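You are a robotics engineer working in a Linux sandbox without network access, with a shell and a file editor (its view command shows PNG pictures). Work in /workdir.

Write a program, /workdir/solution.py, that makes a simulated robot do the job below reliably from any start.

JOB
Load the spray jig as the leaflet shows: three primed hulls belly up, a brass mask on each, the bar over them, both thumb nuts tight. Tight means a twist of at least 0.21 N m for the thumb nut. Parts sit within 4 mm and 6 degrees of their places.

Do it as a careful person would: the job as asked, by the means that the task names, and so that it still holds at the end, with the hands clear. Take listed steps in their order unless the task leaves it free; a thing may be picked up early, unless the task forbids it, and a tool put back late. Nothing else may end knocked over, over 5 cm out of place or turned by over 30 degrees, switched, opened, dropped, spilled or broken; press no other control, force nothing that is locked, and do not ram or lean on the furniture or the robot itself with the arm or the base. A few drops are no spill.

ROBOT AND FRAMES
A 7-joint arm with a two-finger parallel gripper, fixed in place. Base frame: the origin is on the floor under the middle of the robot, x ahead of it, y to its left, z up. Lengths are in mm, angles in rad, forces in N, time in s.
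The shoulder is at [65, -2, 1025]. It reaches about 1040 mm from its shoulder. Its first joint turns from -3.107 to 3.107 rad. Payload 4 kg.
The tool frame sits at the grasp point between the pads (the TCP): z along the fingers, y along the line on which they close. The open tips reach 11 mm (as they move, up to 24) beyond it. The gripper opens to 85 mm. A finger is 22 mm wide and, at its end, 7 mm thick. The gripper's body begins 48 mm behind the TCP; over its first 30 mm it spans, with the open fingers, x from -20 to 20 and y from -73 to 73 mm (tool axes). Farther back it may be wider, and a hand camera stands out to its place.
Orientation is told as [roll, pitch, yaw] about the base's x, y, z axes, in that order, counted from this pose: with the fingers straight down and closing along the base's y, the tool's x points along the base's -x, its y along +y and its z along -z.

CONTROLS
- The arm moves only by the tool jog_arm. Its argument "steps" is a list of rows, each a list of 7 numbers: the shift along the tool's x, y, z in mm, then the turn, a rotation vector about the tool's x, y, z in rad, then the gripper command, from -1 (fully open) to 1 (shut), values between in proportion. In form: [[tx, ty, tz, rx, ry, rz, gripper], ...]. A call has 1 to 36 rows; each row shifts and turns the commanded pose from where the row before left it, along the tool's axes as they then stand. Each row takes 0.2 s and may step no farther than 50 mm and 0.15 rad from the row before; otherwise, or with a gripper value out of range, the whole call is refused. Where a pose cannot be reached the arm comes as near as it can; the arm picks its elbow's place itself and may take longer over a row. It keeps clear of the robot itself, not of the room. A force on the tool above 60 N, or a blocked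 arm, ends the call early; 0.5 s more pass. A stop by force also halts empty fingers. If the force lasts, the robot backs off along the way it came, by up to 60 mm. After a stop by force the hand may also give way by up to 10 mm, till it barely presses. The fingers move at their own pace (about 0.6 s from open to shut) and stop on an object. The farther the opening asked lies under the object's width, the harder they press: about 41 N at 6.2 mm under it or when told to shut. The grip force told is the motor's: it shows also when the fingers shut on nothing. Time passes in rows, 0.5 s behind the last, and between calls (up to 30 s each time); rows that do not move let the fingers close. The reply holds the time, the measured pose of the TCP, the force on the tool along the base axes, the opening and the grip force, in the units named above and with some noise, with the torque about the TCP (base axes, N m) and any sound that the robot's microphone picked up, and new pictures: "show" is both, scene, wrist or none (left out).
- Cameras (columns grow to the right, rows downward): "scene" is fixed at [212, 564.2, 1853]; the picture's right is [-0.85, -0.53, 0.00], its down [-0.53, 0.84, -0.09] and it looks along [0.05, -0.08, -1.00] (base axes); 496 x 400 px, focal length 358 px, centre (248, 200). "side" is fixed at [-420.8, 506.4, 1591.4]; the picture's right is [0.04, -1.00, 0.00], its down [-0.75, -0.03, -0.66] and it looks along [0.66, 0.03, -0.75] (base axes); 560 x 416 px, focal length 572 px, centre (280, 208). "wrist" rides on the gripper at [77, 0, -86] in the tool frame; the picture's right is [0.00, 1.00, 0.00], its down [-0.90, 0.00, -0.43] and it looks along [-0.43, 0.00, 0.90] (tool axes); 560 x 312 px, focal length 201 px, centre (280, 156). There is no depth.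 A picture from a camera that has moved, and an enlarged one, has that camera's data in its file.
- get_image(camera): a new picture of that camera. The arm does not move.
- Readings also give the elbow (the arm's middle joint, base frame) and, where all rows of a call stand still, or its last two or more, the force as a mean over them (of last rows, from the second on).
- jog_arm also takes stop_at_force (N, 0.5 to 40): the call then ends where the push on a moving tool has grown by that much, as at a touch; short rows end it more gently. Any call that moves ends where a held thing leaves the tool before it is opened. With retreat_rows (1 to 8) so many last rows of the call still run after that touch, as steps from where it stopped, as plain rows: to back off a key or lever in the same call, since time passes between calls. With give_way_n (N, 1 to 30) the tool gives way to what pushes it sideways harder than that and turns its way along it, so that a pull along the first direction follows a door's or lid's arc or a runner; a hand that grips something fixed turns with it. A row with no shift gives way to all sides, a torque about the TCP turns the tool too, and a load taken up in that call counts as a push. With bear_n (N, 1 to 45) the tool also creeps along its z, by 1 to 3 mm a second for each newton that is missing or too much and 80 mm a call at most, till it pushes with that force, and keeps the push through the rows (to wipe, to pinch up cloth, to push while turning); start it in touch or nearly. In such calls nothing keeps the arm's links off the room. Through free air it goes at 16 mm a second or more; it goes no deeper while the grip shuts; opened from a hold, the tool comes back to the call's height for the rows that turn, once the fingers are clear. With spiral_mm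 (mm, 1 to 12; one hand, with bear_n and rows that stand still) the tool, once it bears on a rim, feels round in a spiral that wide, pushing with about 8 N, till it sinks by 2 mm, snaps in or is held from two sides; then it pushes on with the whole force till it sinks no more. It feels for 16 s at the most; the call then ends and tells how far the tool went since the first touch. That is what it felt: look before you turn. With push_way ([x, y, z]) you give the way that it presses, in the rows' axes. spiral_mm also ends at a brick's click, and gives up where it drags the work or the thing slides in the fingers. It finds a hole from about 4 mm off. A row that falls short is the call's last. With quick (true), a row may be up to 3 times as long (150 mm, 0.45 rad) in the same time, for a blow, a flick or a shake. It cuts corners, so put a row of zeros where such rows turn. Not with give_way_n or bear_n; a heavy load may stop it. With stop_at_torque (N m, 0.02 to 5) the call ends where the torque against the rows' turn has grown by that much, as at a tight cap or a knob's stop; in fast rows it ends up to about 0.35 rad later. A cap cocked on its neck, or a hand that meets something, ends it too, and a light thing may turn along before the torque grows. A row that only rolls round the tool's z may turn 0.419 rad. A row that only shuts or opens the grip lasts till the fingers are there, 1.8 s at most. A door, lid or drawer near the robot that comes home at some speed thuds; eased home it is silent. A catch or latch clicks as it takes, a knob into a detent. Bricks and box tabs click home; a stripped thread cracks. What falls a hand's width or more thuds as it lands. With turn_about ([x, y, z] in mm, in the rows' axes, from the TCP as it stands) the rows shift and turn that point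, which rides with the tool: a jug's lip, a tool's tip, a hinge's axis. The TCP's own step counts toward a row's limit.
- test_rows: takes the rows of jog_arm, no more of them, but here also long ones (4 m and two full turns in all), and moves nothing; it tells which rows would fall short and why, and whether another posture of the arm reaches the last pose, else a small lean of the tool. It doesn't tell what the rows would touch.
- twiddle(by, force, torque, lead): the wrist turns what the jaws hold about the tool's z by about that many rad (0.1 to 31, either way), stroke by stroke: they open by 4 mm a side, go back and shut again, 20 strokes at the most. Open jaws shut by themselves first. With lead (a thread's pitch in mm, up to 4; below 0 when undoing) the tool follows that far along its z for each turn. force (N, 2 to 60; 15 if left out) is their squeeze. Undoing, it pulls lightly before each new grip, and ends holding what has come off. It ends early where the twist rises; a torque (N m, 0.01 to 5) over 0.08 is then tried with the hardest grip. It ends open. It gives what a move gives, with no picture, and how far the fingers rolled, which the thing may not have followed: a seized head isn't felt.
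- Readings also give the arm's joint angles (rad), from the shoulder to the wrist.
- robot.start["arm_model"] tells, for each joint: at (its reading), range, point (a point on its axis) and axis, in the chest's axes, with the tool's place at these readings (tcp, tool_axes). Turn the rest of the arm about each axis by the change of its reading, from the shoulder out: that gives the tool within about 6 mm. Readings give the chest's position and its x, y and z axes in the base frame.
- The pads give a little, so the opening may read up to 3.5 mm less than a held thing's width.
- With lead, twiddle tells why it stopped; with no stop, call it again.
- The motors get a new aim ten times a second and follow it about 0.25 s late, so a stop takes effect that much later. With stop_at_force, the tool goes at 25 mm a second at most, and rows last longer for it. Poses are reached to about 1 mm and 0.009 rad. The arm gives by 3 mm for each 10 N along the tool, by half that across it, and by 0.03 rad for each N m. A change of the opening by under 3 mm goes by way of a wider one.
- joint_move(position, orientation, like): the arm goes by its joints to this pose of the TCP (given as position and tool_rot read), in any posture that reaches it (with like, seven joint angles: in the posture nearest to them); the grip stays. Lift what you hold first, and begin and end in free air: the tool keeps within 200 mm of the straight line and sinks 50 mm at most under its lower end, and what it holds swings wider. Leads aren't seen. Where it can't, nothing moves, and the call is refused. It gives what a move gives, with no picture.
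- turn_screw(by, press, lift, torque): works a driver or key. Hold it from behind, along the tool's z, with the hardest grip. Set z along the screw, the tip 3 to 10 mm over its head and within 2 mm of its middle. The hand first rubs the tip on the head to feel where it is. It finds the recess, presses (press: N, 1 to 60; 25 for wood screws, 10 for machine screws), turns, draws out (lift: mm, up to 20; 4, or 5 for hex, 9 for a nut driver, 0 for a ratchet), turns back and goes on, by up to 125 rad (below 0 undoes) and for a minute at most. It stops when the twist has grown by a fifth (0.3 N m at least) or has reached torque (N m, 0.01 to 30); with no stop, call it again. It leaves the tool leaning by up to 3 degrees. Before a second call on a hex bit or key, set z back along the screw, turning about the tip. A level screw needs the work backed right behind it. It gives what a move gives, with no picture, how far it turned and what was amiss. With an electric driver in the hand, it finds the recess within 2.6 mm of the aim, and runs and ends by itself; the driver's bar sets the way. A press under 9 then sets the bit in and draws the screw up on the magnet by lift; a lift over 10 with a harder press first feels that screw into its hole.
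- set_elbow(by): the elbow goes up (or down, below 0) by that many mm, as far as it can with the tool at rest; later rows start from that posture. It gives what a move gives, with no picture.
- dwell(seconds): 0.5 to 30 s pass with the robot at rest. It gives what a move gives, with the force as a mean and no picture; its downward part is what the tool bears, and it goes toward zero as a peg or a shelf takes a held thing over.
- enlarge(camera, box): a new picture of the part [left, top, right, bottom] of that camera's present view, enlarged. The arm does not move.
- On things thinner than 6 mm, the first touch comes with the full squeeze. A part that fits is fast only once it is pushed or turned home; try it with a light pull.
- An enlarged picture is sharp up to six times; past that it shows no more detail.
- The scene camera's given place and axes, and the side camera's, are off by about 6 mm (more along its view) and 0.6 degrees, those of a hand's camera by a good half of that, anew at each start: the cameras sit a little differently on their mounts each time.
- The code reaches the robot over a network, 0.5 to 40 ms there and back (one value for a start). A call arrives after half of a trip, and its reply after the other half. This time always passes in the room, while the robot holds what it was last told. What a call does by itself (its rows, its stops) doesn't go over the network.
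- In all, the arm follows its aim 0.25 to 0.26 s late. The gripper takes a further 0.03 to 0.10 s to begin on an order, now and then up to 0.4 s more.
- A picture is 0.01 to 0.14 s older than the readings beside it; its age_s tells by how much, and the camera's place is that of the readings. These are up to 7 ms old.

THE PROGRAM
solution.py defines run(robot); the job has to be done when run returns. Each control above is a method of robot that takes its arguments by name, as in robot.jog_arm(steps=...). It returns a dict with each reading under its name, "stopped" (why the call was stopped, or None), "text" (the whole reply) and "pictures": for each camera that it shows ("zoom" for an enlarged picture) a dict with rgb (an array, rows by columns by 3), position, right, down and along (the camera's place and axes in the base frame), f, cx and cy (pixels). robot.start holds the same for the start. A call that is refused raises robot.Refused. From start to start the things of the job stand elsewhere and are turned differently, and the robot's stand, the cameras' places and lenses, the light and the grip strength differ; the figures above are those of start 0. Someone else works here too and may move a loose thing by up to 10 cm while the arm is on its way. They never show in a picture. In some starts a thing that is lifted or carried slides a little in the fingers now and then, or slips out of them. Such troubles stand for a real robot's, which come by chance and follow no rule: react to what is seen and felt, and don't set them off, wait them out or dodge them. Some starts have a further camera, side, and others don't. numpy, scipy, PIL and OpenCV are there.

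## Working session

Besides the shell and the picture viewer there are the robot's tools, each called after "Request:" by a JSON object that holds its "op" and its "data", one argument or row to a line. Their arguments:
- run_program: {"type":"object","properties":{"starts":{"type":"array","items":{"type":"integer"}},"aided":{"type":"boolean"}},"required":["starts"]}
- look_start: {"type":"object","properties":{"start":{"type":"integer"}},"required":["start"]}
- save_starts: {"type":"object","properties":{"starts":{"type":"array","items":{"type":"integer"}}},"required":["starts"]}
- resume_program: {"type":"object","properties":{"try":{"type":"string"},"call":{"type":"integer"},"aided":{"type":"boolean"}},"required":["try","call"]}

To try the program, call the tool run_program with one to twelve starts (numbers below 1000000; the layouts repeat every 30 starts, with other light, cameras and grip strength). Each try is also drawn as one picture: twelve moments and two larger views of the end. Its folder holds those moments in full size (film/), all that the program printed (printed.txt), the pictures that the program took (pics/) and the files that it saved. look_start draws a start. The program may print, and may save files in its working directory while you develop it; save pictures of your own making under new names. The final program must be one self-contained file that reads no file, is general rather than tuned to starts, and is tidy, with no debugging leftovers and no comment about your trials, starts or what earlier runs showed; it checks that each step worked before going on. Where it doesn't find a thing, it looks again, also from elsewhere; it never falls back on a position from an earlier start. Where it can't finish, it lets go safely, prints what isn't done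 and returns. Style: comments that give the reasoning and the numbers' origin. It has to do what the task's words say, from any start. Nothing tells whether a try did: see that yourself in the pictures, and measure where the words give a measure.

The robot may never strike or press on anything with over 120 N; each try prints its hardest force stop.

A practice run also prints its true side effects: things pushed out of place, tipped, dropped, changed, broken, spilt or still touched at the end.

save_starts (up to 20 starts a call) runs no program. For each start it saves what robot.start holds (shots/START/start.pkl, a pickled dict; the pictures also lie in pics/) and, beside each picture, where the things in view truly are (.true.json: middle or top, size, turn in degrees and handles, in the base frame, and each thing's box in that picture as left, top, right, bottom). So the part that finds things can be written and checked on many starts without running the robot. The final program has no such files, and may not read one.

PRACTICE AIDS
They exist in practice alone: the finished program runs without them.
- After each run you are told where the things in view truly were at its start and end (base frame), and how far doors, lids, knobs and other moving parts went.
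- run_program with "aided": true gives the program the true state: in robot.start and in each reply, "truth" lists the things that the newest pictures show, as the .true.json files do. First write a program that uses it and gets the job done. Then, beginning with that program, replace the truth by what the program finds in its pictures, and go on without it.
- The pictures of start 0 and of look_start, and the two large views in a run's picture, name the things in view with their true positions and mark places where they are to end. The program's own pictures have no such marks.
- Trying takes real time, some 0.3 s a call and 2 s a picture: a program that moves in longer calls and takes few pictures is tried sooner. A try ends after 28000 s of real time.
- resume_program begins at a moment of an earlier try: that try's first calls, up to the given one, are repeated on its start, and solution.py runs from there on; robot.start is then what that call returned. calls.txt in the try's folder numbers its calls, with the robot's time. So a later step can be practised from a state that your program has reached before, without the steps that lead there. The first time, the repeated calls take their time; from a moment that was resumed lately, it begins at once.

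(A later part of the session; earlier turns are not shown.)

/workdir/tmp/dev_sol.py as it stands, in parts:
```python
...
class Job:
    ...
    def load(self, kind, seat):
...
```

```bash
cd /workdir; cat dev/d_plan.py; cat dev/z_dev.py; cat dev/build.sh; cat tmp/sum.sh
```

```text
# ---------------------------------------------------------------- planning

# The leaflet's steps: each part's kind and its seat in the jig's frame. A hull
# stands on the plate around its pad, a mask's plate lies on the hull's belly, the
# bar on the masks' blocks and the posts, and a nut ends on the bar.
STEPS = ([("hull", pose(0.7, y, PLATE_TOP)) for y in PAD_YS]
         + [("mask", pose(0, y, PLATE_TOP + BELLY - 13)) for y in PAD_YS]
         + [("bar", pose(0, 0, POST_TOP, np.pi / 2))]
         + [("nut", pose(0, y, POST_TOP + 10)) for y in STUD_YS])

# The width between the pads, and the fingertips' height over the part's foot. A
# mask is held by its peg, since on its seat the hull's tracks flank its plate.
GRIPS = {"hull": (40.7, 3.0), "mask": (11.6, 22.5), "bar": (26.0, 2.0), "nut": (27.8, 5.0)}

TRAVEL = 75.0  # a carried part's foot over the bench; a seated nut stands 61 mm high


class Grasp:
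    """A hand pose on a part, with the part's pose in the shut fingers (tool frame)."""

    def __init__(self, part, hand, held, opening, cost):
        self.part, self.hand, self.held = part, hand, held
        self.opening = opening  # to come down with
        self.cost = cost  # how awkward it is
        self.place = None  # where it is to put the part
        self.final = False  # whether that place is the part's seat


class Bench:
    """What stands where, and what the hand can do among those things."""

    def __init__(self, arm, jig, leaflet):
        self.arm, self.jig, self.leaflet = arm, jig, leaflet
        self.loose, self.fitted = [], []
        self.plan = Plan(jig @ pose(60), 280, 560, 2.5)
        self.bare = np.zeros(self.plan.points.shape[:2], bool)  # cells seen as bare bench

    def obstacles(self, without=None):
        parts = [part.skin() for part in self.loose + self.fitted if part is not without]
        fixed = [carry(self.jig, JIG.skin), carry(self.leaflet, LEAFLET.skin), carry(self.leaflet, WALL.skin)]
        return cKDTree(np.concatenate(fixed + parts))

    def room(self, obstacles, hand, opening):
        """The least gap between the hand and the obstacles."""
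        balls = hand_balls(opening)
        return np.min(obstacles.query(carry(hand, balls[:, :3]), distance_upper_bound=150)[0] - balls[:, 3])

    def access(self, obstacles, hand, opening):
        """The least gap on the way straight down to a hand pose; -1 if the arm is ill at ease."""
        if not (self.arm.at_ease(hand) and self.arm.at_ease(raised(hand, TRAVEL))):
            return -1.0
        return min(self.room(obstacles, raised(hand, height), opening) for height in (0, 15, 40, TRAVEL))

    def grasps(self, part, obstacles, skew=0.0):
        """The ways to take hold of a part, easiest first.

        Beyond about 700 mm the hand has to lean. It leans only about the line on
        which the fingers close, so the part stays level between the pads. With a
        `skew` the fingers come down askew and turn the part as they close.
        """
        width, tips = GRIPS[part.kind]
        if part.kind in ("hull", "bar"):
            yaws = [heading(part.frame) + end + turn for end in (0, np.pi) for turn in {skew, -skew}]
            shifts = (0, -12, 12, -22, 22)
        else:
            yaws, shifts = self.arm.bearing(part.frame) + np.arange(-20, 21) * 0.13, (0,)
        found = []
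        for yaw, shift, lean in itertools.product(yaws, shifts, np.arange(11) * 0.1):
            # A finger is 22 mm wide, so a lean brings one corner of its tip down.
            tip = carry(part.frame, [shift, 0, tips + 11 * np.sin(lean)]) + 5 * np.sin(lean) * unit(yaw)
            hand = hand_pose(tip, yaw, lean) @ pose(z=-tip_reach(width))
            turn = wrap(yaw - heading(part.frame), np.pi) if skew else 0.0
            turned = part.frame @ pose(shift, yaw=turn) @ pose(-shift)
            for play in (16, 7):
                # Leaning, a finger takes up as much as 31 mm along the part's side.
                opening = width / np.cos(skew) + 31 * np.tan(skew) + play
                gap = self.access(obstacles, hand, opening)
                if gap > 2 and (not skew or obstacles.query(carry(turned, part.shape.skin))[0].min() > 3):
                    cost = (10 * lean + 0.06 * abs(shift) + 0.2 * (16 - play) + 0.3 * max(0, 10 - gap)
                            + 0.2 * self.arm.posture(hand)[2] ** 2 + 15 * skew)
                    if part.kind == "mask":  # held crosswise, it shows both its ends to the camera
                        cost += 3 * np.cos(yaw - heading(part.frame)) ** 2
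                    found.append(Grasp(part, hand, inverse(hand) @ turned, opening, cost))
                if gap > 10 or gap == -1:
                    break
        return sorted(found, key=lambda grasp: grasp.cost)

    def to_seat(self, grasps, seat, obstacles):
        """The easiest of these grasps that can also put the part on its seat, or None."""
        for grasp in grasps:
            kind = grasp.part.kind
            # A nut is screwed on about the tool's axis, so it has to be held straight.
            if np.pi - tilt(grasp.hand) > (0.01 if kind == "nut" else 0.25):
                continue
            turns = {"hull": [0], "nut": np.arange(12) * np.pi / 6}.get(kind, [0, np.pi])
            hands = [seat @ pose(yaw=turn) @ inverse(grasp.held) for turn in turns]
            # A nut comes with the wrist wound back, for a long first turn.
            roll = 2.1 if kind == "nut" else 0.0
            for hand in sorted(hands, key=lambda hand: abs(self.arm.posture(hand)[2] - roll)):
                if self.access(obstacles, hand, GRIPS[kind][0] + 8) > 1:
                    grasp.place, grasp.final = hand @ grasp.held, True
                    return grasp
        return None

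    def to_rest(self, grasps, obstacles):
        """A grasp that moves its part to bare bench where it is easier to take, or None."""
        room = cv2.distanceTransform(self.bare.astype(np.uint8), cv2.DIST_L2, 5) * self.plan.cell
        spots = [pose(*spot) for spot in self.plan.points[::8, ::8][room[::8, ::8] > 25]]
        for grasp in grasps[:4]:
            part, options = grasp.part, []
            twist = heading(grasp.hand @ grasp.held) - hand_angles(grasp.hand)[0]
            for spot, turn in itertools.product(spots, (0, -0.4, 0.4, -0.8, 0.8)):
                distance = self.arm.distance(spot)
                # A hull's nose that points at the robot asks for a roll that the wrist lacks.
                nose_in = part.kind == "hull" and abs(wrap(turn + twist)) > 2.6
                if 420 < distance < max(self.arm.distance(part.frame) - 40, 660) and not nose_in:
                    options.append((max(distance - 660, 0) + 0.2 * apart(spot, part.frame) + 30 * abs(turn),
                                    spot @ pose(yaw=self.arm.bearing(spot) + turn + twist)))
            for _, place in sorted(options, key=lambda option: option[0]):
                points = carry(place, part.shape.skin[::8])
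                if (self.plan.read(room, points).min() > 12 and obstacles.query(points)[0].min() > 22
                        and self.access(obstacles, place @ inverse(grasp.held), grasp.opening) > 5):
                    grasp.place = place
                    return grasp
        return None

    def choose(self, parts, seat):
        """The best next move for one of these parts: to the seat if that can be done."""
        obstacles = {part: self.obstacles(part) for part in parts}
        plain = {part: self.grasps(part, obstacles[part]) for part in parts}
        moves = [self.to_seat(plain[part], seat, obstacles[part]) for part in parts]
        if not any(moves):
            moves = [self.to_rest(plain[part], obstacles[part]) for part in parts]
        for skew in (0.15, 0.3, 0.45):
            if not any(moves):
                moves = [self.to_rest(self.grasps(part, obstacles[part], skew), obstacles[part])
                         for part in parts if part.kind == "hull"]
        return min(filter(None, moves), key=lambda grasp: grasp.cost, default=None)

    def make_room(self, parts):
        """A move for a loose part that lies within a finger's reach of one of these, or None."""
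        for part, other in itertools.product(parts, self.loose):
            if other is not part and cKDTree(other.skin()).query(part.skin())[0].min() < 20:
                obstacles = self.obstacles(other)
                grasp = self.to_rest(self.grasps(other, obstacles), obstacles)
                if grasp:
                    return grasp
        return None

    def pull(self, part):
        """(part, first pose, last pose) for shut fingertips that turn a far hull toward the arm.

        Pulled 30 mm from its middle, a 100 x 41 mm footprint turns about a point
        32 mm from the middle on the other side (its radius of gyration is 31 mm).
        """
        obstacles, own = self.obstacles(part), cKDTree(part.skin())
        bearing = self.arm.bearing(part.frame)
        far = np.sign(part.frame[:3, 1] @ unit(bearing))
        outward = far * part.frame[:3, 1]
        for end in sorted((-1, 1), key=lambda end: end * part.frame[:3, 0] @ unit(bearing)):
            pivot = part.frame @ pose(-32 * end)
            swings = [pivot @ pose(yaw=end * far * -angle) @ inverse(pivot) for angle in (0.35, 0.7)]
            if min(obstacles.query(carry(swing, part.skin()))[0].min() for swing in swings) < 6:
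                continue
            touch = carry(part.frame, [30 * end, 20.3 * far, 0])
            for lean, turn in itertools.product(np.arange(4, 10) * 0.1, (0, -0.2, 0.2, -0.4, 0.4)):
                hand = hand_pose(touch + [0, 0, 4 + 11 * np.sin(lean)], bearing + turn, lean) @ pose(z=-tip_reach(0))
                while self.room(own, hand, 0) < 1:
                    hand = pose(*(2 * outward)) @ hand
                first, last = pose(*(4 * outward)) @ hand, pose(*(carry(swings[-1], touch) - touch)) @ hand
                if self.access(obstacles, first, 0) > 5 and self.access(obstacles, last, 0) > 5:
                    return part, first, last
        return None

    def routes(self, goal, opening, grasp=None):
        """Clear paths to a hand pose: straight, by the lane in front of the leaflet, or higher up."""
        obstacles = self.obstacles(grasp and grasp.part)

        def in_lane(hand):
            back = max(0.0, carry(inverse(self.jig), hand[:3, 3])[0] - 20)
            return pose(*(-back * self.jig[:3, 0])) @ hand

        def gap(hand):
            load = obstacles.query(carry(hand @ grasp.held, grasp.part.shape.skin[::4]))[0] if grasp else []
            return min([*load, self.room(obstacles, hand, opening)])

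        start = self.arm.pose
        least = min(10.0, gap(start) - 1, gap(goal) - 1)
        lane = [in_lane(start), in_lane(goal)]
        for vias in ([], lane[:1], lane[1:], lane, [raised(via, 40) for via in lane]):
            if all(gap(hand) > least for hand in self.arm.path(vias + [goal], 15.0)):
                yield vias + [goal]

    def viewpoint(self, point, distance, turn=0.0):
        """A hand pose whose camera sees a point from this far, clear of the fingers."""
        # The open part of the picture is centred 10 degrees off the tool's z.
        offset = np.array([77, 0, -86]) + distance * np.array([-np.sin(0.17), 0, np.cos(0.17)])
        obstacles = self.obstacles()
        for lean, more in itertools.product((0.2, 0.0, 0.35, 0.5, 0.65, 0.8), (0, -0.5, 0.5)):
            hand = hand_pose(point, heading(self.jig) + turn + more, lean) @ pose(*-offset)
            if self.arm.at_ease(hand) and self.room(obstacles, hand, FULL_OPENING) > 25:
                return hand
        return None




# ======== development logging
import pickle, time, traceback
def pp(T): return f"({T[0,3]:.1f},{T[1,3]:.1f},{T[2,3]:.1f} yaw {np.degrees(heading(T)):.1f} tilt {np.degrees(tilt(T)):.1f})"
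LOG = {'truth': None, 'r': None}
def dbg(*a): open('dbg.txt', 'a').write(f"[{len(LOG['r'].calls)}] " + ' '.join(map(str, a)) + '\n')
def fmt(c): return '(%.1f %.1f %.1f | %.0f %.0f %.0f)' % (*c[:3], *(np.array(c[3:]) * 1000))
def err(kind, T):
    ts = [t for t in (LOG['truth'] or []) if t['name'].endswith(kind)]
    if not ts: return '?'
    t = min(ts, key=lambda t: np.linalg.norm(T[:2, 3] - t['centre'][:2]))
    return '%.0f/%.0f' % (np.linalg.norm(T[:2, 3] - t['centre'][:2]), np.degrees(wrap(heading(T) - np.radians(t['yaw']))) if kind != 'nut' else 0)
def off(kind, T):
    ts = [t for t in (LOG['truth'] or []) if t['name'].endswith(kind)]
    if not ts: return '?'
    c = carry(T, [0, 0, SHAPES[kind].size[2] / 2])
    t = min(ts, key=lambda t: np.linalg.norm(c - t['centre']))
    d = T[:3, :3].T @ (t['centre'] - c)
    return '(%.1f %.1f %.1f yaw %.0f tilt %s)' % (*d, np.degrees(wrap(np.radians(t['yaw']) - heading(T), np.pi)) if kind != 'nut' else t['yaw'], t.get('tilt'))
class Logged:
    def __init__(s, r): s._r = r; s.start = r.start; s.Refused = r.Refused; s.calls = []
    def __getattr__(s, name):
        def call(**k):
            try: out = getattr(s._r, name)(**k)
            except s.Refused as e:
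                s.calls.append((name, k, ('refused', str(e)))); raise
            if out.get('truth'): LOG['truth'] = out['truth']
            rec = dict(out); rec['pictures'] = {n: {a: b for a, b in p.items() if a != 'rgb'} for n, p in out.get('pictures', {}).items()}
            s.calls.append((name, k, rec)); return out
        return call
_run = run
def run(robot):
    r = LOG['r'] = Logged(robot); t = time.process_time()
    try: _run(r)
    except Exception: print(traceback.format_exc()[-900:])
    finally:
        pickle.dump((robot.start, r.calls), open('log.pkl', 'wb')); pickle.dump(LOG.get('held'), open('held.pkl', 'wb')); print('cpu', round(time.process_time() - t))
cd /workdir
if [ "$1" = final ]; then cat dev/a_geom.py dev/b_vision.py dev/c_arm.py dev/d_plan.py dev/e_job.py > solution.py
else cat dev/a_geom.py dev/b_vision.py dev/c_arm.py dev/d_plan.py dev/e_job.py $1 dev/z_dev.py > solution.py; fi
python3 -c "import ast;ast.parse(open('solution.py').read())"
for d in runs/$1_start*; do echo "== $d"; grep "TROUBLE\|felt\|NOT\|pull\|cannot\|twist\|back" $d/dbg.txt | cut -c1-150; echo touch $(grep touch $d/dbg.txt | awk '{print $3}'); done
```

```bash
cd /workdir; cat dev/b_vision.py
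```

```text
# ---------------------------------------------------------------- pictures

BENCH_GREEN = np.array([0.77, 1.0, 0.85])  # the bench's red : green : blue in neutral light

# Hue (degrees) and saturation ranges after white balance. Typical values: bench
# 140 / 0.23, primer 40 / 0.4, brass 43 / 0.68, bar 218 / 0.75, nut 3 / 0.7. Brass
# that mirrors a lamp is as pale as primer, so only their shapes tell them apart.
# The next station's orange slides, at hue 24, fall between the classes.
COLOURS = {"bench": (100, 180, 0.10, 0.50), "hull": (30, 64, 0.26, 1.01),
           "mask": (30, 64, 0.26, 1.01), "bar": (205, 235, 0.42, 1.01),
           "nut": (-20, 14, 0.45, 1.01)}

# The least fall of a tone, per pixel, that counts as an edge; it is above the grain.
LEAST_EDGE = {"not green": 0.004, "warm": 0.007, "red": 0.015, "blue": 4.0, "light": 3.0}


class Camera:
    """A camera's departures from its given data: mount error and colour cast."""

    def __init__(self):
        self.mount = np.zeros(6)
        self.gains = np.ones(3, np.float32)

    def balance(self, rgb):
        """Set the white balance from the bench, the one large green thing in view."""
        hue, sat, value = cv2.split(cv2.cvtColor(rgb.astype(np.float32) / 255, cv2.COLOR_RGB2HSV))
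        green = (hue > 90) & (hue < 180) & (sat > 0.13) & (sat < 0.4) & (value > 0.3) & (value < 0.97)
        if green.mean() > 0.03:
            seen = np.median(rgb[green], axis=0)
            self.gains = (BENCH_GREEN * seen[1] / seen).astype(np.float32)


class View:
    """One picture with its camera; `hand` is (tool pose, opening) for the wrist camera."""

    def __init__(self, picture, camera, hand=None):
        self.camera = camera
        self.rgb = picture["rgb"].astype(np.float32) * camera.gains
        self.given = pose(*picture["position"])
        axes = np.array([picture["right"], picture["down"], picture["along"]], float).T
        self.given[:3, :3] = Rotation.from_matrix(axes).as_matrix()
        self.f = picture["f"]
        # The given centre counts from the picture's corner, arrays from a pixel's middle.
        self.centre = np.array([picture["cx"], picture["cy"]]) - 0.5
        self.hsv = cv2.cvtColor(cv2.GaussianBlur(self.rgb, (0, 0), 0.6) / 255, cv2.COLOR_RGB2HSV)
        self.tones = {}
        self.hand = hand
        self.clear = np.ones(self.rgb.shape[:2], bool)
        if hand is not None:
            self.clear = ~self.cover([carry(hand[0], s) for s in hand_solids(hand[1])])

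    def hide(self, solids):
        """Leave out of all measuring the pixels that these solids fill."""
        self.clear &= ~self.cover(solids)

    def frame(self, mount=None):
        return self.given @ motion(self.camera.mount if mount is None else mount)

    def project(self, points, mount=None):
        local = carry(inverse(self.frame(mount)), points)
        return self.f * local[..., :2] / np.maximum(local[..., 2:], 1.0) + self.centre

    def scale(self, point):
        """Pixels per mm at a point."""
        return self.f / max(carry(inverse(self.frame()), point)[2], 1.0)

    def cover(self, solids):
        """The pixels that these solids (base frame) would fill."""
        image = np.zeros(self.rgb.shape[:2], np.uint8)
        for solid in solids:
            corners = np.clip(self.project(solid), -2e4, 2e4).astype(np.float32)
            cv2.fillConvexPoly(image, np.round(cv2.convexHull(corners) * 4).astype(np.int32), 1, shift=2)
        return image > 0

    def sample(self, image, pixels, outside=0.0):
        return map_coordinates(image.astype(np.float32), [pixels[..., 1], pixels[..., 0]],
                               order=1, cval=outside)

    def colour(self, name):
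        low, high, least, most = COLOURS[name]
        hue, sat, value = cv2.split(self.hsv)
        return ((hue - low) % 360 < high - low) & (sat > least) & (sat < most) & (value > 0.1)

    def tone(self, name):
        """A measure that tells a thing from its background.

        Ratios of colours are used where they will do, as shadows leave them alone.
        """
        if name not in self.tones:
            r, g, b = cv2.split(self.rgb)
            total = r + g + b + 20
            self.tones[name] = {"not green": ((r + b) / 2 - g) / total, "warm": (r - b) / total,
                                "red": (r - g) / total, "blue": b - r, "light": total / 3}[name]
        return self.tones[name]


# ---------------------------------------------------------------- fitting outlines

def trace(view, corners, frame, spacing):
    """Points along a convex solid's outline (its own axes) and outward normals (picture)."""
    pixels = view.project(carry(frame, corners))
    order = cv2.convexHull(pixels.astype(np.float32), returnPoints=False)[:, 0]
    order = np.r_[order, order[0]]
    sides = np.diff(pixels[order], axis=0)
    lengths = np.linalg.norm(sides, axis=1) + 1e-9
    ends = np.r_[0, np.cumsum(lengths)]
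    along = np.arange(spacing / 2, ends[-1], max(spacing, ends[-1] / 1500))
    side = np.searchsorted(ends, along) - 1
    share = ((along - ends[side]) / lengths[side])[:, None]
    points = corners[order[side]] * (1 - share) + corners[order[side + 1]] * share
    normals = sides[side][:, ::-1] * [1, -1] / lengths[side, None]
    outward = np.sign(((pixels[order[side]] - pixels.mean(0)) * normals).sum(1))
    return points, normals * outward[:, None]


def visible_edges(view, shape, frame):
    """The shape's edges that this view should show: (points, normals, tone, sign)."""
    spacing = np.clip(1.5 * view.scale(frame[:3, 3]), 2.5, 7.0)
    solids = [carry(frame, solid) for solid in shape.solids]
    edges = []
    if shape.tone:
        for k, solid in enumerate(shape.solids):
            points, normals = trace(view, solid, frame, spacing)
            beside = view.project(carry(frame, points)) + 1.5 * normals
            covered = view.sample(view.cover(solids[:k] + solids[k + 1:]), beside) > 0.2
            keep = ~covered & (points[:, 2] > shape.lowest)
            edges.append((points[keep], normals[keep], shape.tone, 1))
    for corners, tone, sign in shape.marks:
        edges.append((*trace(view, corners, frame, spacing), tone, sign))
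    shown = []
    for points, normals, tone, sign in edges:
        pixels = view.project(carry(frame, points))
        keep = np.all([view.sample(view.clear, pixels + k * normals) > 0.99 for k in (-3, 0, 3)], axis=0)
        if keep.any():
            shown.append((points[keep], normals[keep], tone, sign))
    return shown


def find_edges(view, pixels, normals, tone, sign, reach):
    """How far along each normal the tone falls most steeply, and whether it does."""
    offsets = np.arange(-reach - 2, reach + 2.01, 0.5)
    line = pixels[:, None] + normals[:, None] * offsets[:, None]
    across = (normals[:, ::-1] * [1, -1])[:, None]
    profile = np.mean([map_coordinates(view.tone(tone), (line + k * across).T[::-1], order=1,
                                       mode="nearest").T for k in (-1, 0, 1)], axis=0)
    fall = -2 * sign * gaussian_filter1d(profile, 1.6, axis=1, order=1)
    fall *= view.sample(view.clear, line) > 0.99
    peaks = (fall[:, 1:-1] >= fall[:, :-2]) & (fall[:, 1:-1] >= fall[:, 2:])
    nearness = np.exp(-0.5 * (offsets[1:-1] / (reach + 0.5)) ** 2)
    best = np.argmax(fall[:, 1:-1] * peaks * nearness, axis=1) + 1
    rows = np.arange(len(best))
    before, peak, after = fall[rows, best - 1], fall[rows, best], fall[rows, best + 1]
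    between = np.clip((before - after) / np.minimum(before - 2 * peak + after, -1e-9), -1, 1)
    return offsets[best] + 0.25 * between, peaks[rows, best - 1] & (peak > LEAST_EDGE[tone])


ON_A_LEVEL, ANY_WAY = (0, 1, 5), (0, 1, 2, 3, 4, 5)


def fit(views, shape, frame, free=ON_A_LEVEL, reaches=(8, 4, 2, 1, 1), calibrate=False):
    """Move a shape until its edges lie on the pictures' edges.

    `free` lists the shifts and turns allowed (base axes, or the columns of a 6 x n
    matrix), `reaches` how far (mm) each round looks for an edge. With `calibrate`
    the camera's mount is found too. Returns the pose and the share of its edges
    that were found within 0.7 mm, or one pixel if that is more.
    """
    ways = np.eye(6)[:, list(free)] if np.ndim(free) == 1 else free
    count, camera = ways.shape[1], views[0].camera
    units = np.array([1, 1, 1, 0.01, 0.01, 0.01])  # 0.01 rad moves an edge about as far as 1 mm
    agreement = 0.0

    def moved(x):
        centre = pose(*frame[:3, 3])
        return centre @ motion(ways @ x[:count] * units) @ inverse(centre) @ frame

    def mount(x):
        return camera.mount + (x[count:] * units if calibrate else 0)

    for reach in reaches:
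        matches, expected = [], 0
        for view in views:
            scale = view.scale(frame[:3, 3])
            found = []
            for points, normals, tone, sign in visible_edges(view, shape, frame):
                pixels = view.project(carry(frame, points))
                offsets, good = find_edges(view, pixels, normals, tone, sign, max(2.0, reach * scale))
                found.append(np.c_[points, normals, pixels + normals * offsets[:, None]][good])
                expected += len(points)
            if found:
                matches.append((view, np.concatenate(found), max(0.7 * scale, 1.0)))
        if sum(len(m[1]) for m in matches) < 12:
            return frame, 0.0

        def misses(x):
            each = [((view.project(carry(moved(x), m[:, :3]), mount(x)) - m[:, 5:]) * m[:, 3:5]).sum(1)
                    / slack for view, m, slack in matches]
            return np.concatenate(each + [0.05 * x])  # what the edges leave open stays put

        result = least_squares(misses, np.zeros(count + 6 * calibrate), loss="cauchy",
                               f_scale=0.5 * reach, max_nfev=8)
        frame, camera.mount = moved(result.x), mount(result.x)
        agreement = np.sum(np.abs(result.fun[:-len(result.x)]) < 1) / expected
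    return frame, agreement


# ---------------------------------------------------------------- finding things roughly

class Plan:
    """A square grid on a level plane, to redraw pictures as seen from straight above."""

    def __init__(self, frame, half_x, half_y, cell):
        self.frame, self.cell = frame, cell
        x, y = np.meshgrid(np.arange(-half_x, half_x, cell), np.arange(-half_y, half_y, cell))
        self.points = carry(frame, np.stack([x, y, 0 * x], axis=-1))

    def draw(self, view, image, height=0.0):
        return view.sample(image * view.clear, view.project(self.points + [0, 0, height]))

    def read(self, image, points):
        """A map's values under these points; 0 outside the grid."""
        cells = carry(inverse(pose(*self.points[0, 0], heading(self.frame))), points) / self.cell
        return map_coordinates(image, [cells[:, 1], cells[:, 0]], order=0)

    def mean_over(self, image, yaw, boxes, without=()):
        """At each cell, the image's mean over these (y, length, width) boxes, turned by yaw."""
        span = max(np.hypot(length / 2, abs(y) + width / 2) for y, length, width in boxes)
        steps = np.arange(-int(span / self.cell) - 1, int(span / self.cell) + 2) * self.cell
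        x, y = np.meshgrid(steps, steps)
        u, v = x * np.cos(yaw) + y * np.sin(yaw), y * np.cos(yaw) - x * np.sin(yaw)
        kernel = np.zeros(x.shape, np.float32)
        for value, group in ((1, boxes), (0, without)):
            for middle, length, width in group:
                kernel[(abs(u) <= length / 2) & (abs(v - middle) <= width / 2)] = value
        return cv2.filter2D(image, -1, kernel / kernel.sum(), borderType=cv2.BORDER_CONSTANT)

    def peaks(self, scores, yaws, least, width, length):
        """The best (score, pose) pairs of a stack of score maps, one map per yaw.

        No two lie within a footprint of this width and length of each other.
        """
        best, which, found = np.max(scores, axis=0), np.argmax(scores, axis=0), []
        while best.max() > least and len(found) < 10:
            cell = np.unravel_index(best.argmax(), best.shape)
            frame = pose(*self.points[cell], heading(self.frame) + yaws[which[cell]])
            found.append((best[cell], frame))
            local = np.abs(carry(inverse(frame), self.points))
            best[(local[..., 0] < 0.7 * length) & (local[..., 1] < 0.8 * width)] = -1
        return found


def spot_jig(view, bench_z):
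    """(score, pose) of the likeliest grey plate with three white pads on green, or None."""
    plan = Plan(pose(400, 300, bench_z), 700, 800, 4.0)
    green = plan.draw(view, view.colour("bench"), PLATE_TOP)
    grey = plan.draw(view, (view.hsv[..., 1] < 0.2) & ~view.colour("bench"), PLATE_TOP)
    light = plan.draw(view, np.log(view.tone("light")), PAD_TOP)
    yaws, scores = np.radians(np.arange(0, 180, 4)), []
    for yaw in yaws:
        plate = plan.mean_over(grey, yaw, [(0, 116, 254)])
        around = plan.mean_over(green, yaw, [(0, 164, 302)], [(0, 134, 272)])
        # A pad is about 0.35 lighter, in log units, than the sprayed plate around it.
        pad = (plan.mean_over(light, yaw, [(0, 80, 20)])
               - plan.mean_over(light, yaw, [(0, 104, 60)], [(0, 90, 30)]))
        pads = []
        for y in PAD_YS:
            dx, dy = np.array([-np.sin(yaw), np.cos(yaw)]) * y / plan.cell
            pads.append(cv2.warpAffine(pad, np.array([[1, 0, -dx], [0, 1, -dy]]), pad.shape[::-1]))
        scores.append(plate * around * np.clip(np.min(pads, axis=0) / 0.3, 0, 1.2))
    found = plan.peaks(scores, yaws, 0.3, 1e4, 1e4)
    if not found:
        return None
    score, frame = found[0]
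    if frame[:2, 0] @ frame[:2, 3] < 0:  # the leaflet stands on the side away from the robot
        frame = frame @ pose(yaw=np.pi)
    return score, frame


def spot_leaflet(view, jig):
    """(score, pose) of the leaflet behind the jig: white just inside its border, and not outside."""
    paper = (view.hsv[..., 1] < 0.15) & (view.hsv[..., 2] > 0.4) & ~view.colour("bench")
    slope = np.array([170, 0, 262]) / np.hypot(170, 262)
    frames = np.array([jig @ pose(x, y, 0, yaw) for x, y, yaw in itertools.product(
        range(65, 150, 3), range(-90, 91, 3), np.radians(np.arange(-8, 9)))])

    def whiteness(inset):
        foot = [inset * slope + [0, y, 6] for y in range(-200, 201, 20)]
        sides = [up * slope + [0, side * (210 - inset), 6] for up in range(6, 66, 5) for side in (-1, 1)]
        points = np.einsum("nij,pj->npi", frames[:, :3, :3], np.array(foot + sides)) + frames[:, None, :3, 3]
        return view.sample(paper, view.project(points)).mean(axis=1)

    scores = whiteness(4) - whiteness(-4)
    return scores.max(), frames[scores.argmax()]


def spot_part(view, kind, plan):
    """Rough poses of patches that have this part's colour and footprint, best first."""
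    length, width, _ = SHAPES[kind].size
    patch = plan.draw(view, view.colour(kind), 12.0)  # the coloured faces are 10 to 18 mm up
    if patch.sum() * plan.cell ** 2 < 0.3 * length * width:
        return []
    yaws = [0.0] if kind == "nut" else np.radians(np.arange(0, 180, 3 if kind == "bar" else 7.5))
    scores = [plan.mean_over(patch, yaw, [(0, length - 6, width - 6)])
              - 0.8 * plan.mean_over(patch, yaw, [(0, length + 22, width + 22)], [(0, length + 4, width + 4)])
              for yaw in yaws]
    return [frame for _, frame in plan.peaks(scores, yaws, 0.4, width, length)]


def colour_share(view, kind, frame):
    """How much of a part's place in the picture has its colour; None if little of it shows."""
    shape = SHAPES[kind]
    if view.sample(view.clear, view.project(carry(frame, shape.skin))).mean() < 0.55:
        return None
    return view.colour(kind)[view.cover([carry(frame, solid) for solid in shape.solids]) & view.clear].mean()


def likeness(view, kind, frame, agreement):
    """0 to 1: how well edges and colour bear out a fitted part."""
    return agreement * min(1.0, (colour_share(view, kind, frame) or 0.0) / 0.7)


def is_gone(view, part):
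    share = colour_share(view, part.kind, part.frame)
    return share is not None and share < 0.45


class Part:
    """A part of the job; `sureness` is its likeness in the picture it was measured in."""

    def __init__(self, kind, frame, sureness=1.0):
        self.kind, self.frame, self.sureness = kind, frame, sureness
        self.shape = SHAPES[kind]

    def skin(self):
        return carry(self.frame, self.shape.skin)

    def solids(self):
        return [carry(self.frame, solid) for solid in self.shape.solids]

    def overlaps(self, other):
        """Whether the two claim the same ground: one holds the other's middle line."""
        for a, b in ((self, other), (other, self)):
            line = np.outer(np.linspace(-0.45, 0.45, 9), [a.shape.size[0], 0, 0])
            local = carry(inverse(b.frame) @ a.frame, line)
            if (np.abs(local[:, :2]) < b.shape.size[:2] / 2).all(axis=1).any():
                return True
        return False


LIKELY = 0.6  # a part in its true pose has a likeness over 0.7, a wrong guess under 0.55


def find_parts(view, plan):
    """The parts that this view shows standing on the plan's level, surest first."""
    guesses = []
    for kind, shape in SHAPES.items():
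        for rough in spot_part(view, kind, plan):
            frame, agreement = fit([view], shape, rough, reaches=(10, 5, 3))
            guesses.append(Part(kind, frame, likeness(view, kind, frame, agreement)))
    parts = []
    for guess in sorted(guesses, key=lambda part: -part.sureness):
        if guess.sureness > LIKELY and not any(guess.overlaps(part) for part in parts):
            parts.append(guess)
    return parts


def nose_evidence(view, frame):
    """How much darker the belly is at the screw holes than it would be end for end."""
    def darkness(frame):
        total = 0.0
        for x, y, z in HULL_HOLES:
            hole, around = (view.sample(view.tone("light"), view.project(carry(frame, points)), np.nan)
                            for points in (np.r_[ring(x, y, 0.8, z), ring(x, y, 1.6, z)], ring(x, y, 4.0, z)))
            if not np.isnan(np.r_[hole, around]).any():
                total += 1 - np.percentile(hole, 30) / np.median(around)
        return total
    return darkness(frame) - darkness(frame @ pose(yaw=np.pi))
```

```bash
cd /workdir; ls runs | tail -20; cat tmp/lg.py; cat tmp/f.py; grep -h "first turn\|caught\|CAUGHT" runs/021_start*/dbg.txt | head -40; echo; grep -A3 "pull" runs/021_start18/dbg.txt | head -20
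```

```text
017_start15
017_start3
017_start4
017_start5
018_start1
019_start1
020_start1
020_start15
020_start3
020_start6
020_start7
020_start8
021_start10
021_start11
021_start12
021_start13
021_start17
021_start18
021_start19
021_start9
import pickle,sys,numpy as np
start,calls=pickle.load(open(f'runs/{sys.argv[1]}/log.pkl','rb'))
a,b=int(sys.argv[2]),int(sys.argv[3])
for i,(n,k,r) in list(enumerate(calls,1))[a-1:b]:
    if isinstance(r,tuple): print(i,n,r); continue
    if n=='test_rows': print(i,n,len(k['steps']),r['text'][:300].replace('\n',' | ')); continue
    if 'position' in r: print(i,n,len(k.get('steps',[])),r['t'],r['position'],np.round(r['tool_rot'],2),np.round(r['joint angles'],2),r['width'],r['ft_force'],(r['stopped'] or '')[:150],r['text'].split('chest axes')[1].split('\n',1)[1:] if not r['stopped'] else '')
    else: print(i,n)
import pickle,sys,numpy as np
start,calls=pickle.load(open(f'runs/{sys.argv[1]}/log.pkl','rb'))
for i in range(int(sys.argv[2]),int(sys.argv[3])+1):
    n,k,r=calls[i-1]
    if isinstance(r,dict) and 'position' in r: print(i,n,len(k.get('steps',[])),{a[-6:]:b for a,b in k.items() if a!='steps'},r['position'],r['ft_force'],r.get('mean force'),r['width'],round(r['joint angles'][6],2),(r['stopped'] or '')[:45])
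[226] first turn 4.1 None [-0.3, 0.0, 2.8] (0.1 -1.4 6.9 | 11 -2 2219)
[227]   caught [0.2, 0.3, -0.7] 818.5
[307] first turn 4.2 None [1.0, 2.2, 4.3] (0.3 1.3 7.3 | -12 -16 2084)
[308]   caught [0.7, 1.1, 0.0] 819.4
[289] first turn 4.5 None [-1.6, -2.6, 2.2] (-0.9 0.5 6.7 | -1 0 1803)
[290] NOT CAUGHT
[285] first turn 4.3 None [3.2, -0.5, 4.1] (-0.6 -1.4 6.6 | 2 6 1940)
[286] NOT CAUGHT
[237] first turn 4.5 None [-0.1, 2.3, 3.6] (-0.1 -1.3 7.0 | -3 4 1803)
[238]   caught [0.4, 1.1, 0.3] 819.0
[279] first turn 4.2 None [-0.2, 0.6, 4.7] (1.2 -0.9 6.8 | -10 13 2085)
[280] NOT CAUGHT
[298] first turn 4.3 None [1.6, -1.0, 3.1] (-1.1 -0.9 6.6 | -2 -7 1939)
[299] NOT CAUGHT
[326] first turn 4.2 None [0.4, -1.2, 4.5] (0.0 1.5 24.5 | 8 -3 2077)
[327] NOT CAUGHT
[338] first turn 4.2 None [0.9, -1.7, 5.5] (1.5 1.8 24.2 | 13 6 2084)
[339] NOT CAUGHT
[348] first turn 4.2 None [0.3, -1.3, 5.3] (-1.7 -0.0 24.1 | -1 -2 2083)
[349] NOT CAUGHT
[380] first turn 4.2 None [0.3, -1.0, 3.9] (-2.1 2.0 24.4 | 3 9 2077)
[381] NOT CAUGHT
[392] first turn 4.2 None [1.5, 0.0, 4.7] (-0.9 1.4 24.1 | -1 5 2075)
[393] NOT CAUGHT
[404] first turn 4.2 None [-0.2, -0.8, 4.0] (-1.5 -0.4 23.8 | -5 4 2083)
[405] NOT CAUGHT
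[435] first turn 4.2 None [-1.0, -0.1, 5.0] (-0.0 -0.9 24.0 | -11 -2 2080)
[436] NOT CAUGHT
[444] first turn 4.2 None [0.0, 0.4, 3.7] (-0.1 0.5 23.8 | 3 -9 2085)
[445] NOT CAUGHT
[453] first turn 4.2 None [-0.3, -0.2, 4.0] (1.0 -0.5 23.5 | -13 1 2082)
[454] NOT CAUGHT
[481] first turn 4.2 None [-0.3, -1.1, 4.0] (0.2 0.6 23.8 | -2 -4 2078)
[482] NOT CAUGHT
[490] first turn 4.2 None [0.9, -1.5, 4.4] (-0.3 0.4 23.6 | -3 1 2084)
[491] NOT CAUGHT
[502] first turn 4.2 None [1.7, -0.7, 2.8] (0.8 1.1 23.3 | 2 -2 2077)
[503] NOT CAUGHT
[533] first turn 4.2 None [-0.2, -1.0, 4.5] (-2.0 -0.8 23.7 | 10 7 2083)
[534] NOT CAUGHT

[99] pull
[103] measure hull 1/0 0.95 0.4
[107] stock n0/0 m1/0 b2/-0 m2/0 m1/1 n0/0 h0/-180
[107] pull
[111] measure hull 2/0 0.94 0.45
[115] stock n0/0 m1/0 b2/-0 m2/0 m1/1 n0/0 h1/-180
[115] pull
[119] measure hull 1/0 0.97 0.45
[123] stock n0/0 m1/0 b2/-0 m2/0 m1/1 h1/-180 n0/0
[123] pull
[127] measure hull 1/0 0.94 0.46
[131] stock n0/0 m1/0 b2/-0 m2/0 m1/1 h0/-180 n0/0
[131] pull
[135] measure hull 2/0 0.97 0.42
[139] stock n0/0 m1/0 b2/-0 m2/0 m1/1 h1/-180 n0/0
[139] pull
[143] measure hull 1/0 0.94 0.5
[147] stock n0/0 m1/0 b2/-0 m2/0 m1/1 h1/-180 n0/0
[147] pull
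[151] measure hull 1/0 0.97 0.47
```

```bash
cd /workdir; cat runs/021_start17/printed.txt; cat runs/021_start17/calls.txt | head; python3 - <<'E'
import pickle,numpy as np,glob
for s in range(30):
    st=pickle.load(open(f'shots/{s}/start.pkl','rb'))
    p=np.array(st['position']); m=st['arm_model']; j=np.array(m['point']); sh=np.r_[j[0,:2],j[1,2]]+st['chest position']
    print(s,p.round(),np.round(st['tool_rot'],2),'sh',sh.round(),'D',round(np.linalg.norm(p[:2]-sh[:2])),'b',round(np.arctan2(*(p[:2]-sh[:2])[::-1]),2),np.round(st['joint angles'],2), list(st['pictures']))
E
```

```text
Not done: stopped in row 2: the arm was blocked (arm near the robot's body); the commanded pose is now the measured one. Still to fit: {'hull': 3, 'mask': 3, 'bar': 1, 'nut': 2}.
cpu 4
1 4.9 s jog_arm
2 6.2 s jog_arm
0 [-143.  348. 1105.] [0. 0. 0.] sh [  60.    0. 1025.] D 403 b 2.1 [ 1.28  0.52 -1.39  1.4   0.51  1.63  0.54] ['scene', 'wrist', 'side']
1 [ 384.  168. 1074.] [0. 0. 0.] sh [  60.    0. 1025.] D 365 b 0.48 [-0.12  0.19 -0.72  1.6   0.13  1.4   2.53] ['scene', 'wrist', 'side']
2 [ 362.  283. 1000.] [0. 0. 0.] sh [  60.   -0. 1025.] D 414 b 0.75 [ 0.68  0.3  -0.1   1.66  0.03  1.19  2.36] ['scene', 'wrist', 'side']
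3 [ 129.  442. 1053.] [0. 0. 0.] sh [  60.    0. 1025.] D 447 b 1.42 [ 1.36  0.34 -0.08  1.43  0.02  1.38  1.7 ] ['scene', 'wrist', 'side']
4 [  92.  365. 1092.] [0. 0. 0.] sh [  60.    0. 1025.] D 366 b 1.48 [ 1.46  0.13 -0.03  1.57  0.    1.44  1.66] ['scene', 'wrist', 'side']
5 [ 431.  160. 1041.] [0. 0. 0.] sh [  60.    0. 1025.] D 404 b 0.41 [-0.06  0.3  -0.62  1.58  0.18  1.32  2.56] ['scene', 'wrist', 'side']
6 [ 429.  275. 1001.] [0. 0. 0.] sh [  60.    0. 1025.] D 460 b 0.64 [ 0.44  0.42 -0.3   1.5   0.13  1.25  2.39] ['scene', 'wrist', 'side']
7 [ -61.  420. 1009.] [0. 0. 0.] sh [  60.    0. 1025.] D 437 b 1.85 [ 1.55  0.37 -0.42  1.55  0.16  1.25  1.14] ['scene', 'wrist', 'side']
8 [ 468.  276. 1008.] [0. 0. 0.] sh [  60.    0. 1025.] D 493 b 0.6 [ 0.44  0.48 -0.25  1.36  0.12  1.31  2.45] ['scene', 'wrist', 'side']
9 [  70.  454. 1038.] [0. 0. 0.] sh [  60.    0. 1025.] D 454 b 1.55 [ 1.53  0.36 -0.02  1.44  0.01  1.34  1.59] ['scene', 'wrist', 'side']
10 [  27.  459. 1014.] [0. 0. 0.] sh [  60.   -0. 1025.] D 460 b 1.64 [ 1.62  0.39 -0.02  1.48  0.01  1.28  1.49] ['scene', 'wrist', 'side']
11 [  36.  375. 1090.] [0. 0. 0.] sh [  60.    0. 1025.] D 375 b 1.64 [ 1.62  0.15 -0.02  1.55  0.    1.44  1.51] ['scene', 'wrist', 'side']
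12 [ 248.  388. 1027.] [0. 0. 0.] sh [  60.    0. 1025.] D 431 b 1.12 [ 1.12  0.31  0.01  1.55 -0.    1.28  2.03] ['scene', 'wrist', 'side']
13 [  -8.  443. 1076.] [0. 0. 0.] sh [  60.    0. 1025.] D 448 b 1.72 [ 1.62  0.34 -0.14  1.36  0.05  1.45  1.38] ['scene', 'wrist', 'side']
14 [ 428.  167. 1055.] [0. 0. 0.] sh [  60.    0. 1025.] D 405 b 0.43 [-0.02  0.29 -0.6   1.54  0.16  1.36  2.55] ['scene', 'wrist', 'side']
15 [ 349.  286. 1046.] [0. 0. 0.] sh [  60.   -0. 1025.] D 407 b 0.78 [ 0.69  0.25 -0.12  1.57  0.03  1.32  2.33] ['scene', 'wrist', 'side']
16 [ 199.  369. 1094.] [0. 0. 0.] sh [  60.    0. 1025.] D 394 b 1.21 [ 1.2   0.2  -0.02  1.48  0.    1.46  1.93] ['scene', 'wrist', 'side']
17 [  20.  376. 1067.] [0. 0. 0.] sh [  60.    0. 1025.] D 378 b 1.68 [ 1.67  0.17 -0.    1.61  0.    1.37  1.47] ['scene', 'wrist', 'side']
18 [ 375.  296. 1030.] [0. 0. 0.] sh [  60.    0. 1025.] D 432 b 0.75 [ 0.65  0.32 -0.14  1.53  0.05  1.3   2.35] ['scene', 'wrist', 'side']
19 [ -17.  376. 1054.] [0. 0. 0.] sh [  60.    0. 1025.] D 384 b 1.77 [ 1.58  0.2  -0.23  1.62  0.05  1.33  1.32] ['scene', 'wrist', 'side']
20 [ 248.  354. 1007.] [0. 0. 0.] sh [  60.    0. 1025.] D 400 b 1.08 [ 1.04  0.26 -0.05  1.68  0.01  1.2   2.05] ['scene', 'wrist', 'side']
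21 [ 430.  162. 1021.] [0. 0. 0.] sh [  60.    0. 1025.] D 404 b 0.41 [-0.08  0.33 -0.67  1.62  0.21  1.26  2.52] ['scene', 'wrist', 'side']
22 [ 417.  195. 1027.] [0. 0. 0.] sh [  60.   -0. 1025.] D 406 b 0.5 [ 0.    0.33 -0.67  1.6   0.21  1.28  2.44] ['scene', 'wrist', 'side']
23 [ 190.  325. 1102.] [0. 0. 0.] sh [  60.    0. 1025.] D 350 b 1.19 [ 1.18  0.09 -0.    1.58  0.    1.47  1.96] ['scene', 'wrist', 'side']
24 [ 369.  304. 1016.] [0. 0. 0.] sh [  60.    0. 1025.] D 434 b 0.78 [ 0.74  0.33 -0.04  1.56  0.01  1.25  2.35] ['scene', 'wrist', 'side']
25 [ 140.  438. 1018.] [ 0. -0.  0.] sh [  60.    0. 1025.] D 445 b 1.39 [ 1.34  0.35 -0.07  1.52  0.03  1.27  1.73] ['scene', 'wrist', 'side']
26 [  47.  457. 1057.] [ 0. -0.  0.] sh [  60.   -0. 1025.] D 458 b 1.6 [ 1.64  0.36  0.05  1.39 -0.02  1.4   1.56] ['scene', 'wrist', 'side']
27 [ 429.  164. 1086.] [0. 0. 0.] sh [  60.   -0. 1025.] D 404 b 0.42 [ 0.02  0.26 -0.52  1.46  0.13  1.45  2.59] ['scene', 'wrist', 'side']
28 [ 331.  392. 1018.] [0. 0. 0.] sh [  60.    0. 1025.] D 477 b 0.97 [ 0.94  0.42 -0.03  1.41  0.01  1.31  2.17] ['scene', 'wrist', 'side']
29 [  88.  451. 1060.] [0. 0. 0.] sh [  60.    0. 1025.] D 452 b 1.51 [ 1.52  0.34  0.03  1.39 -0.01  1.41  1.64] ['scene', 'wrist', 'side']
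```

```bash
cd /workdir; python3 - <<'E'
import pickle,numpy as np
start,calls=pickle.load(open('runs/021_start17/log.pkl','rb'))
for n,k,r in calls:
    print(n,np.round(k['steps'][:3],3),len(k['steps'])); print(r['text'][:900])
print(start['elbow'],start['joint angles'], start['arm_model']['range'])
E
ls runs/021_start17 runs/021_start17/film; python3 tmp/f.py 021_start11 286 292;  python3 tmp/f.py 021_start11 324 328; python3 tmp/f.py 021_start10 304 309
```

```text
jog_arm [[ 0.  0.  0.  0.  0.  0. -1.]] 1
t: 4.9
position: [19.9, 375.8, 1067.3]
tool_rot: [0.0, 0.0, 0.0]
ft_force: [-0.7, -0.4, 0.3]
mean force: [-0.27, 0.29, -0.07]
torque: [-0.01, 0.02, 0.01]
width: 84.9
grip_force: 0.1
joint angles: [1.672, 0.166, -0.002, 1.606, 0.0, 1.37, 1.468]
elbow: [57.4, 71.4, 1439.4]
joints allow a turn about the tool's z of: [2.094, -0.349]
chest position: [0.1, 0.2, 1024.8]
chest axes: [[1.0, 0.0, 0.0], [0.0, 1.0, 0.0], [0.0, 0.0, 1.0]]
jog_arm [[-1.0630e+01  1.4880e+00 -2.5440e+00 -1.0000e-03  1.9000e-02  1.1800e-01
  -1.0000e+00]
 [-1.0332e+01  2.7280e+00 -2.7380e+00 -3.0000e-03  1.9000e-02  1.1800e-01
  -1.0000e+00]
 [-9.8860e+00  3.9290e+00 -2.9160e+00 -6.0000e-03  1.9000e-02  1.1800e-01
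  -1.0000e+00]] 25
t: 6.2
position: [21.6, 376.1, 1067.8]
tool_rot: [0.002, 0.003, -0.021]
ft_force: [0.0, 0.8, -0.3]
torque: [-0.01, -0.03, 0.02]
width: 84.9
grip_force: 0.0
joint angles: [1.733, 0.164, 0.08, 1.607, -0.017, 1.368, 1.47]
elbow: [54.0, 68.7, 1439.7]
joints allow a turn about the tool's z of: [1.571, -1.047]
chest position: [0.1, 0.2, 1024.8]
chest axes: [[1.0, 0.0, 0.0], [0.0, 1.0, 0.0], [0.0, 0.0, 1.0]]
stops so far: 1
stopped in row 2: the arm was blocked (arm near the robot's body); the commanded pose is now the measured one
[57.4, 71.4, 1439.4] [1.672, 0.166, -0.002, 1.606, 0.0, 1.37, 1.468] [[-3.05433, 3.05433], [-2.19911, 2.19911], [-3.05433, 3.05433], [0.03491, 2.53073], [-3.05433, 3.05433], [-2.04204, 2.04204], [-3.05433, 3.05433]]
runs/021_start17:
calls.txt
film
film.png
held.pkl
log.pkl
pics
printed.txt
solution.py

runs/021_start17/film:
00_0s.png
01_0s.png
02_0s.png
03_6s.png
04_6s.png
05_6s.png
06_6s.png
07_6s.png
08_6s.png
09_6s.png
10_6s.png
11_6s.png
286 jog_arm 4 {'_force': 4} [539.7, 421.4, 826.0] [-0.2, 0.0, -0.3] [0.19, 0.12, -0.17] 27.8 1.97 
287 jog_arm 4 {'_force': 4} [540.5, 420.5, 825.6] [0.0, -0.4, 0.4] [-0.03, 0.14, -0.07] 27.8 1.97 
288 jog_arm 14 {'_force': 4} [540.6, 420.5, 819.9] [0.3, -0.5, -0.4] None 27.8 1.97 stopped in row 6: the force on the tool chang
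289 jog_arm 35 {'bear_n': 4} [541.8, 419.0, 818.9] [-1.6, -2.6, 2.2] [-1.55, -3.82, 4.22] 27.8 -2.04 
290 jog_arm 10 {'_force': 9} [541.7, 419.1, 819.0] [0.5, -2.7, -6.8] [0.46, -2.95, -6.95] 27.8 -2.04 
291 jog_arm 9 {} [541.9, 419.3, 819.4] [11.8, 8.0, -20.9] [12.14, 8.03, -21.51] 27.8 -2.05 
304 jog_arm 6 {'_force': 4} [272.4, 478.3, 826.4] [-0.8, -0.4, -0.2] [-0.1, 0.02, -0.57] 28.3 1.63 
305 jog_arm 4 {'_force': 4} [271.8, 477.5, 825.4] [0.1, 0.2, -0.2] [-0.05, 0.13, -0.27] 28.3 1.64 
306 jog_arm 14 {'_force': 4} [272.2, 478.4, 820.3] [1.8, 1.4, -0.6] None 28.3 1.64 stopped in row 5: the force on the tool chang
307 jog_arm 33 {'bear_n': 4} [270.8, 478.3, 819.4] [1.0, 2.2, 4.3] [0.87, 2.51, 3.98] 28.3 -1.8 
308 jog_arm 10 {'_force': 9} [270.8, 478.3, 819.4] [0.7, 1.1, 0.0] None 28.3 -1.8 stopped in row 8: the force on the tool chang
309 twiddle 0 {'by': 20, 'force': 15, 'torque': 0.3, 'lead': 1.25} [271.1, 477.8, 817.5] [-0.2, -0.2, -1.8] [-0.11, -0.1, -0.04] 42.6 -3.04 Traceback (most recent call last):
  File "/workdir/tmp/f.py", line 4, in <module>
    n,k,r=calls[i-1]
          ~~~~~^^^^^
IndexError: list index out of range
```

```bash
cd /workdir; cat dev/lib.py; cat tmp/v.py; python3 tmp/lg.py 021_start18 99 108 | cut -c1-200
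```

```text
exec(open('/workdir/dev/a_geom.py').read()+open('/workdir/dev/b_vision.py').read())
import pickle,json,glob,sys,time
def overlay(v,items,sc=1,hand=True,text=''):
    im=cv2.resize(np.clip(v.rgb[...,::-1],0,255).astype(np.uint8),None,fx=sc,fy=sc,interpolation=cv2.INTER_CUBIC if sc>=1 else cv2.INTER_AREA)
    def poly(P,c):
        h=cv2.convexHull(np.clip((v.project(P)+.5)*sc-.5,-1e4,1e4).astype(np.float32)); cv2.polylines(im,[(h*16).astype(np.int32)],True,c,1,cv2.LINE_AA,4)
    for sh,T in items:
        for P in list(sh.solids)+[m[0] for m in sh.marks]: poly(carry(T,P),(255,0,255))
    if hand and v.hand is not None:
        for P in hand_solids(v.hand[1]): poly(carry(v.hand[0],P),(255,255,0))
    cv2.putText(im,text,(3,14),0,0.5,(0,255,255),1)
    return im
def sheet(ims,cols,name='/workdir/tmp/a.png'):
    H=max(i.shape[0] for i in ims);W=max(i.shape[1] for i in ims)
    M=np.zeros(((len(ims)+cols-1)//cols*H,cols*W,3),np.uint8)
    for k,i in enumerate(ims): M[k//cols*H:k//cols*H+i.shape[0],k%cols*W:k%cols*W+i.shape[1]]=i
    cv2.imwrite(name,M)
def pp(T): return f"({T[0,3]:.1f},{T[1,3]:.1f},{T[2,3]:.1f} yaw {np.degrees(heading(T)):.1f} tilt {np.degrees(tilt(T)):.1f})"
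exec(open('/workdir/dev/c_arm.py').read()+open('/workdir/dev/d_plan.py').read())
def load(run,cam=None):
    """wrist views of a run: list of (call number, View, truth)"""
    d=f'/workdir/runs/{run}'; start,calls=pickle.load(open(d+'/log.pkl','rb')); cam=cam or Camera(); out=[]; last=start
    files=sorted(glob.glob(d+'/pics/*_wrist.png')+glob.glob(d+'/pics/*_zoom.png'),key=lambda f:int(f.split('/')[-1].split('_')[0]))[1:]
    k=0
    for i,(name,args,r) in enumerate(calls):
        if isinstance(r,tuple): continue
        if 'position' in r and 'tool_rot' in r: last=r
        for n,p in r['pictures'].items():
            if n not in('wrist','zoom'): continue
            if k>=len(files): break
            p=dict(p,rgb=cv2.imread(files[k])[...,::-1].copy()); k+=1
            if args.get('camera')!='wrist': continue
            if not out and not hasattr(cam,'set'): cam.balance(p['rgb'])
            T=pose(*last['position']); T[:3,:3]=Rotation.from_euler('xyz',last['tool_rot']).as_matrix()*[-1,1,-1]
            out.append((i+1,View(p,cam,(T,last['width'])),r.get('truth')))
    return out
import sys; sys.path.insert(0,'dev')
from lib import *
L=load(sys.argv[1]); want=list(map(int,sys.argv[3:]))
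print([l[0] for l in L])
sheet([overlay(v,[],1.0,False,str(n)) for n,v,t in L if n in want],int(sys.argv[2]))
99 get_image
100 jog_arm 1 193.3 [264.7, 715.5, 1005.4] [ 0.    0.36 -1.86] [ 1.27  0.87 -0.06  0.7   0.05  1.22 -0.03] 85.3 [0.3, 0.1, 0.2]  []
101 test_rows 8 every row is in reach
102 jog_arm 11 196.1 [239.3, 910.8, 843.3] [-0.    0.79 -2.02] [ 1.49  1.33  0.19  0.45  0.15  0.62 -0.48] 85.3 [-0.2, 0.3, -0.1]  []
103 enlarge
104 jog_arm 1 197.1 [239.3, 910.6, 842.6] [-0.    0.79 -2.02] [ 1.49  1.33  0.19  0.45  0.15  0.62 -0.48] 85.3 [0.4, -1.0, -0.7]  []
105 test_rows 7 every row is in reach
106 jog_arm 10 199.7 [172.9, 767.0, 988.5] [ 0.    0.5  -2.35] [ 1.63  0.97  0.26  0.61  0.12  1.2  -0.75] 85.3 [-0.2, 0.4, -0.7]  []
107 get_image
108 jog_arm 1 204.8 [172.8, 767.1, 988.4] [ 0.    0.5  -2.35] [ 1.63  0.97  0.26  0.61  0.12  1.2  -0.75] 85.3 [-0.4, -0.6, 0.8]  []
```

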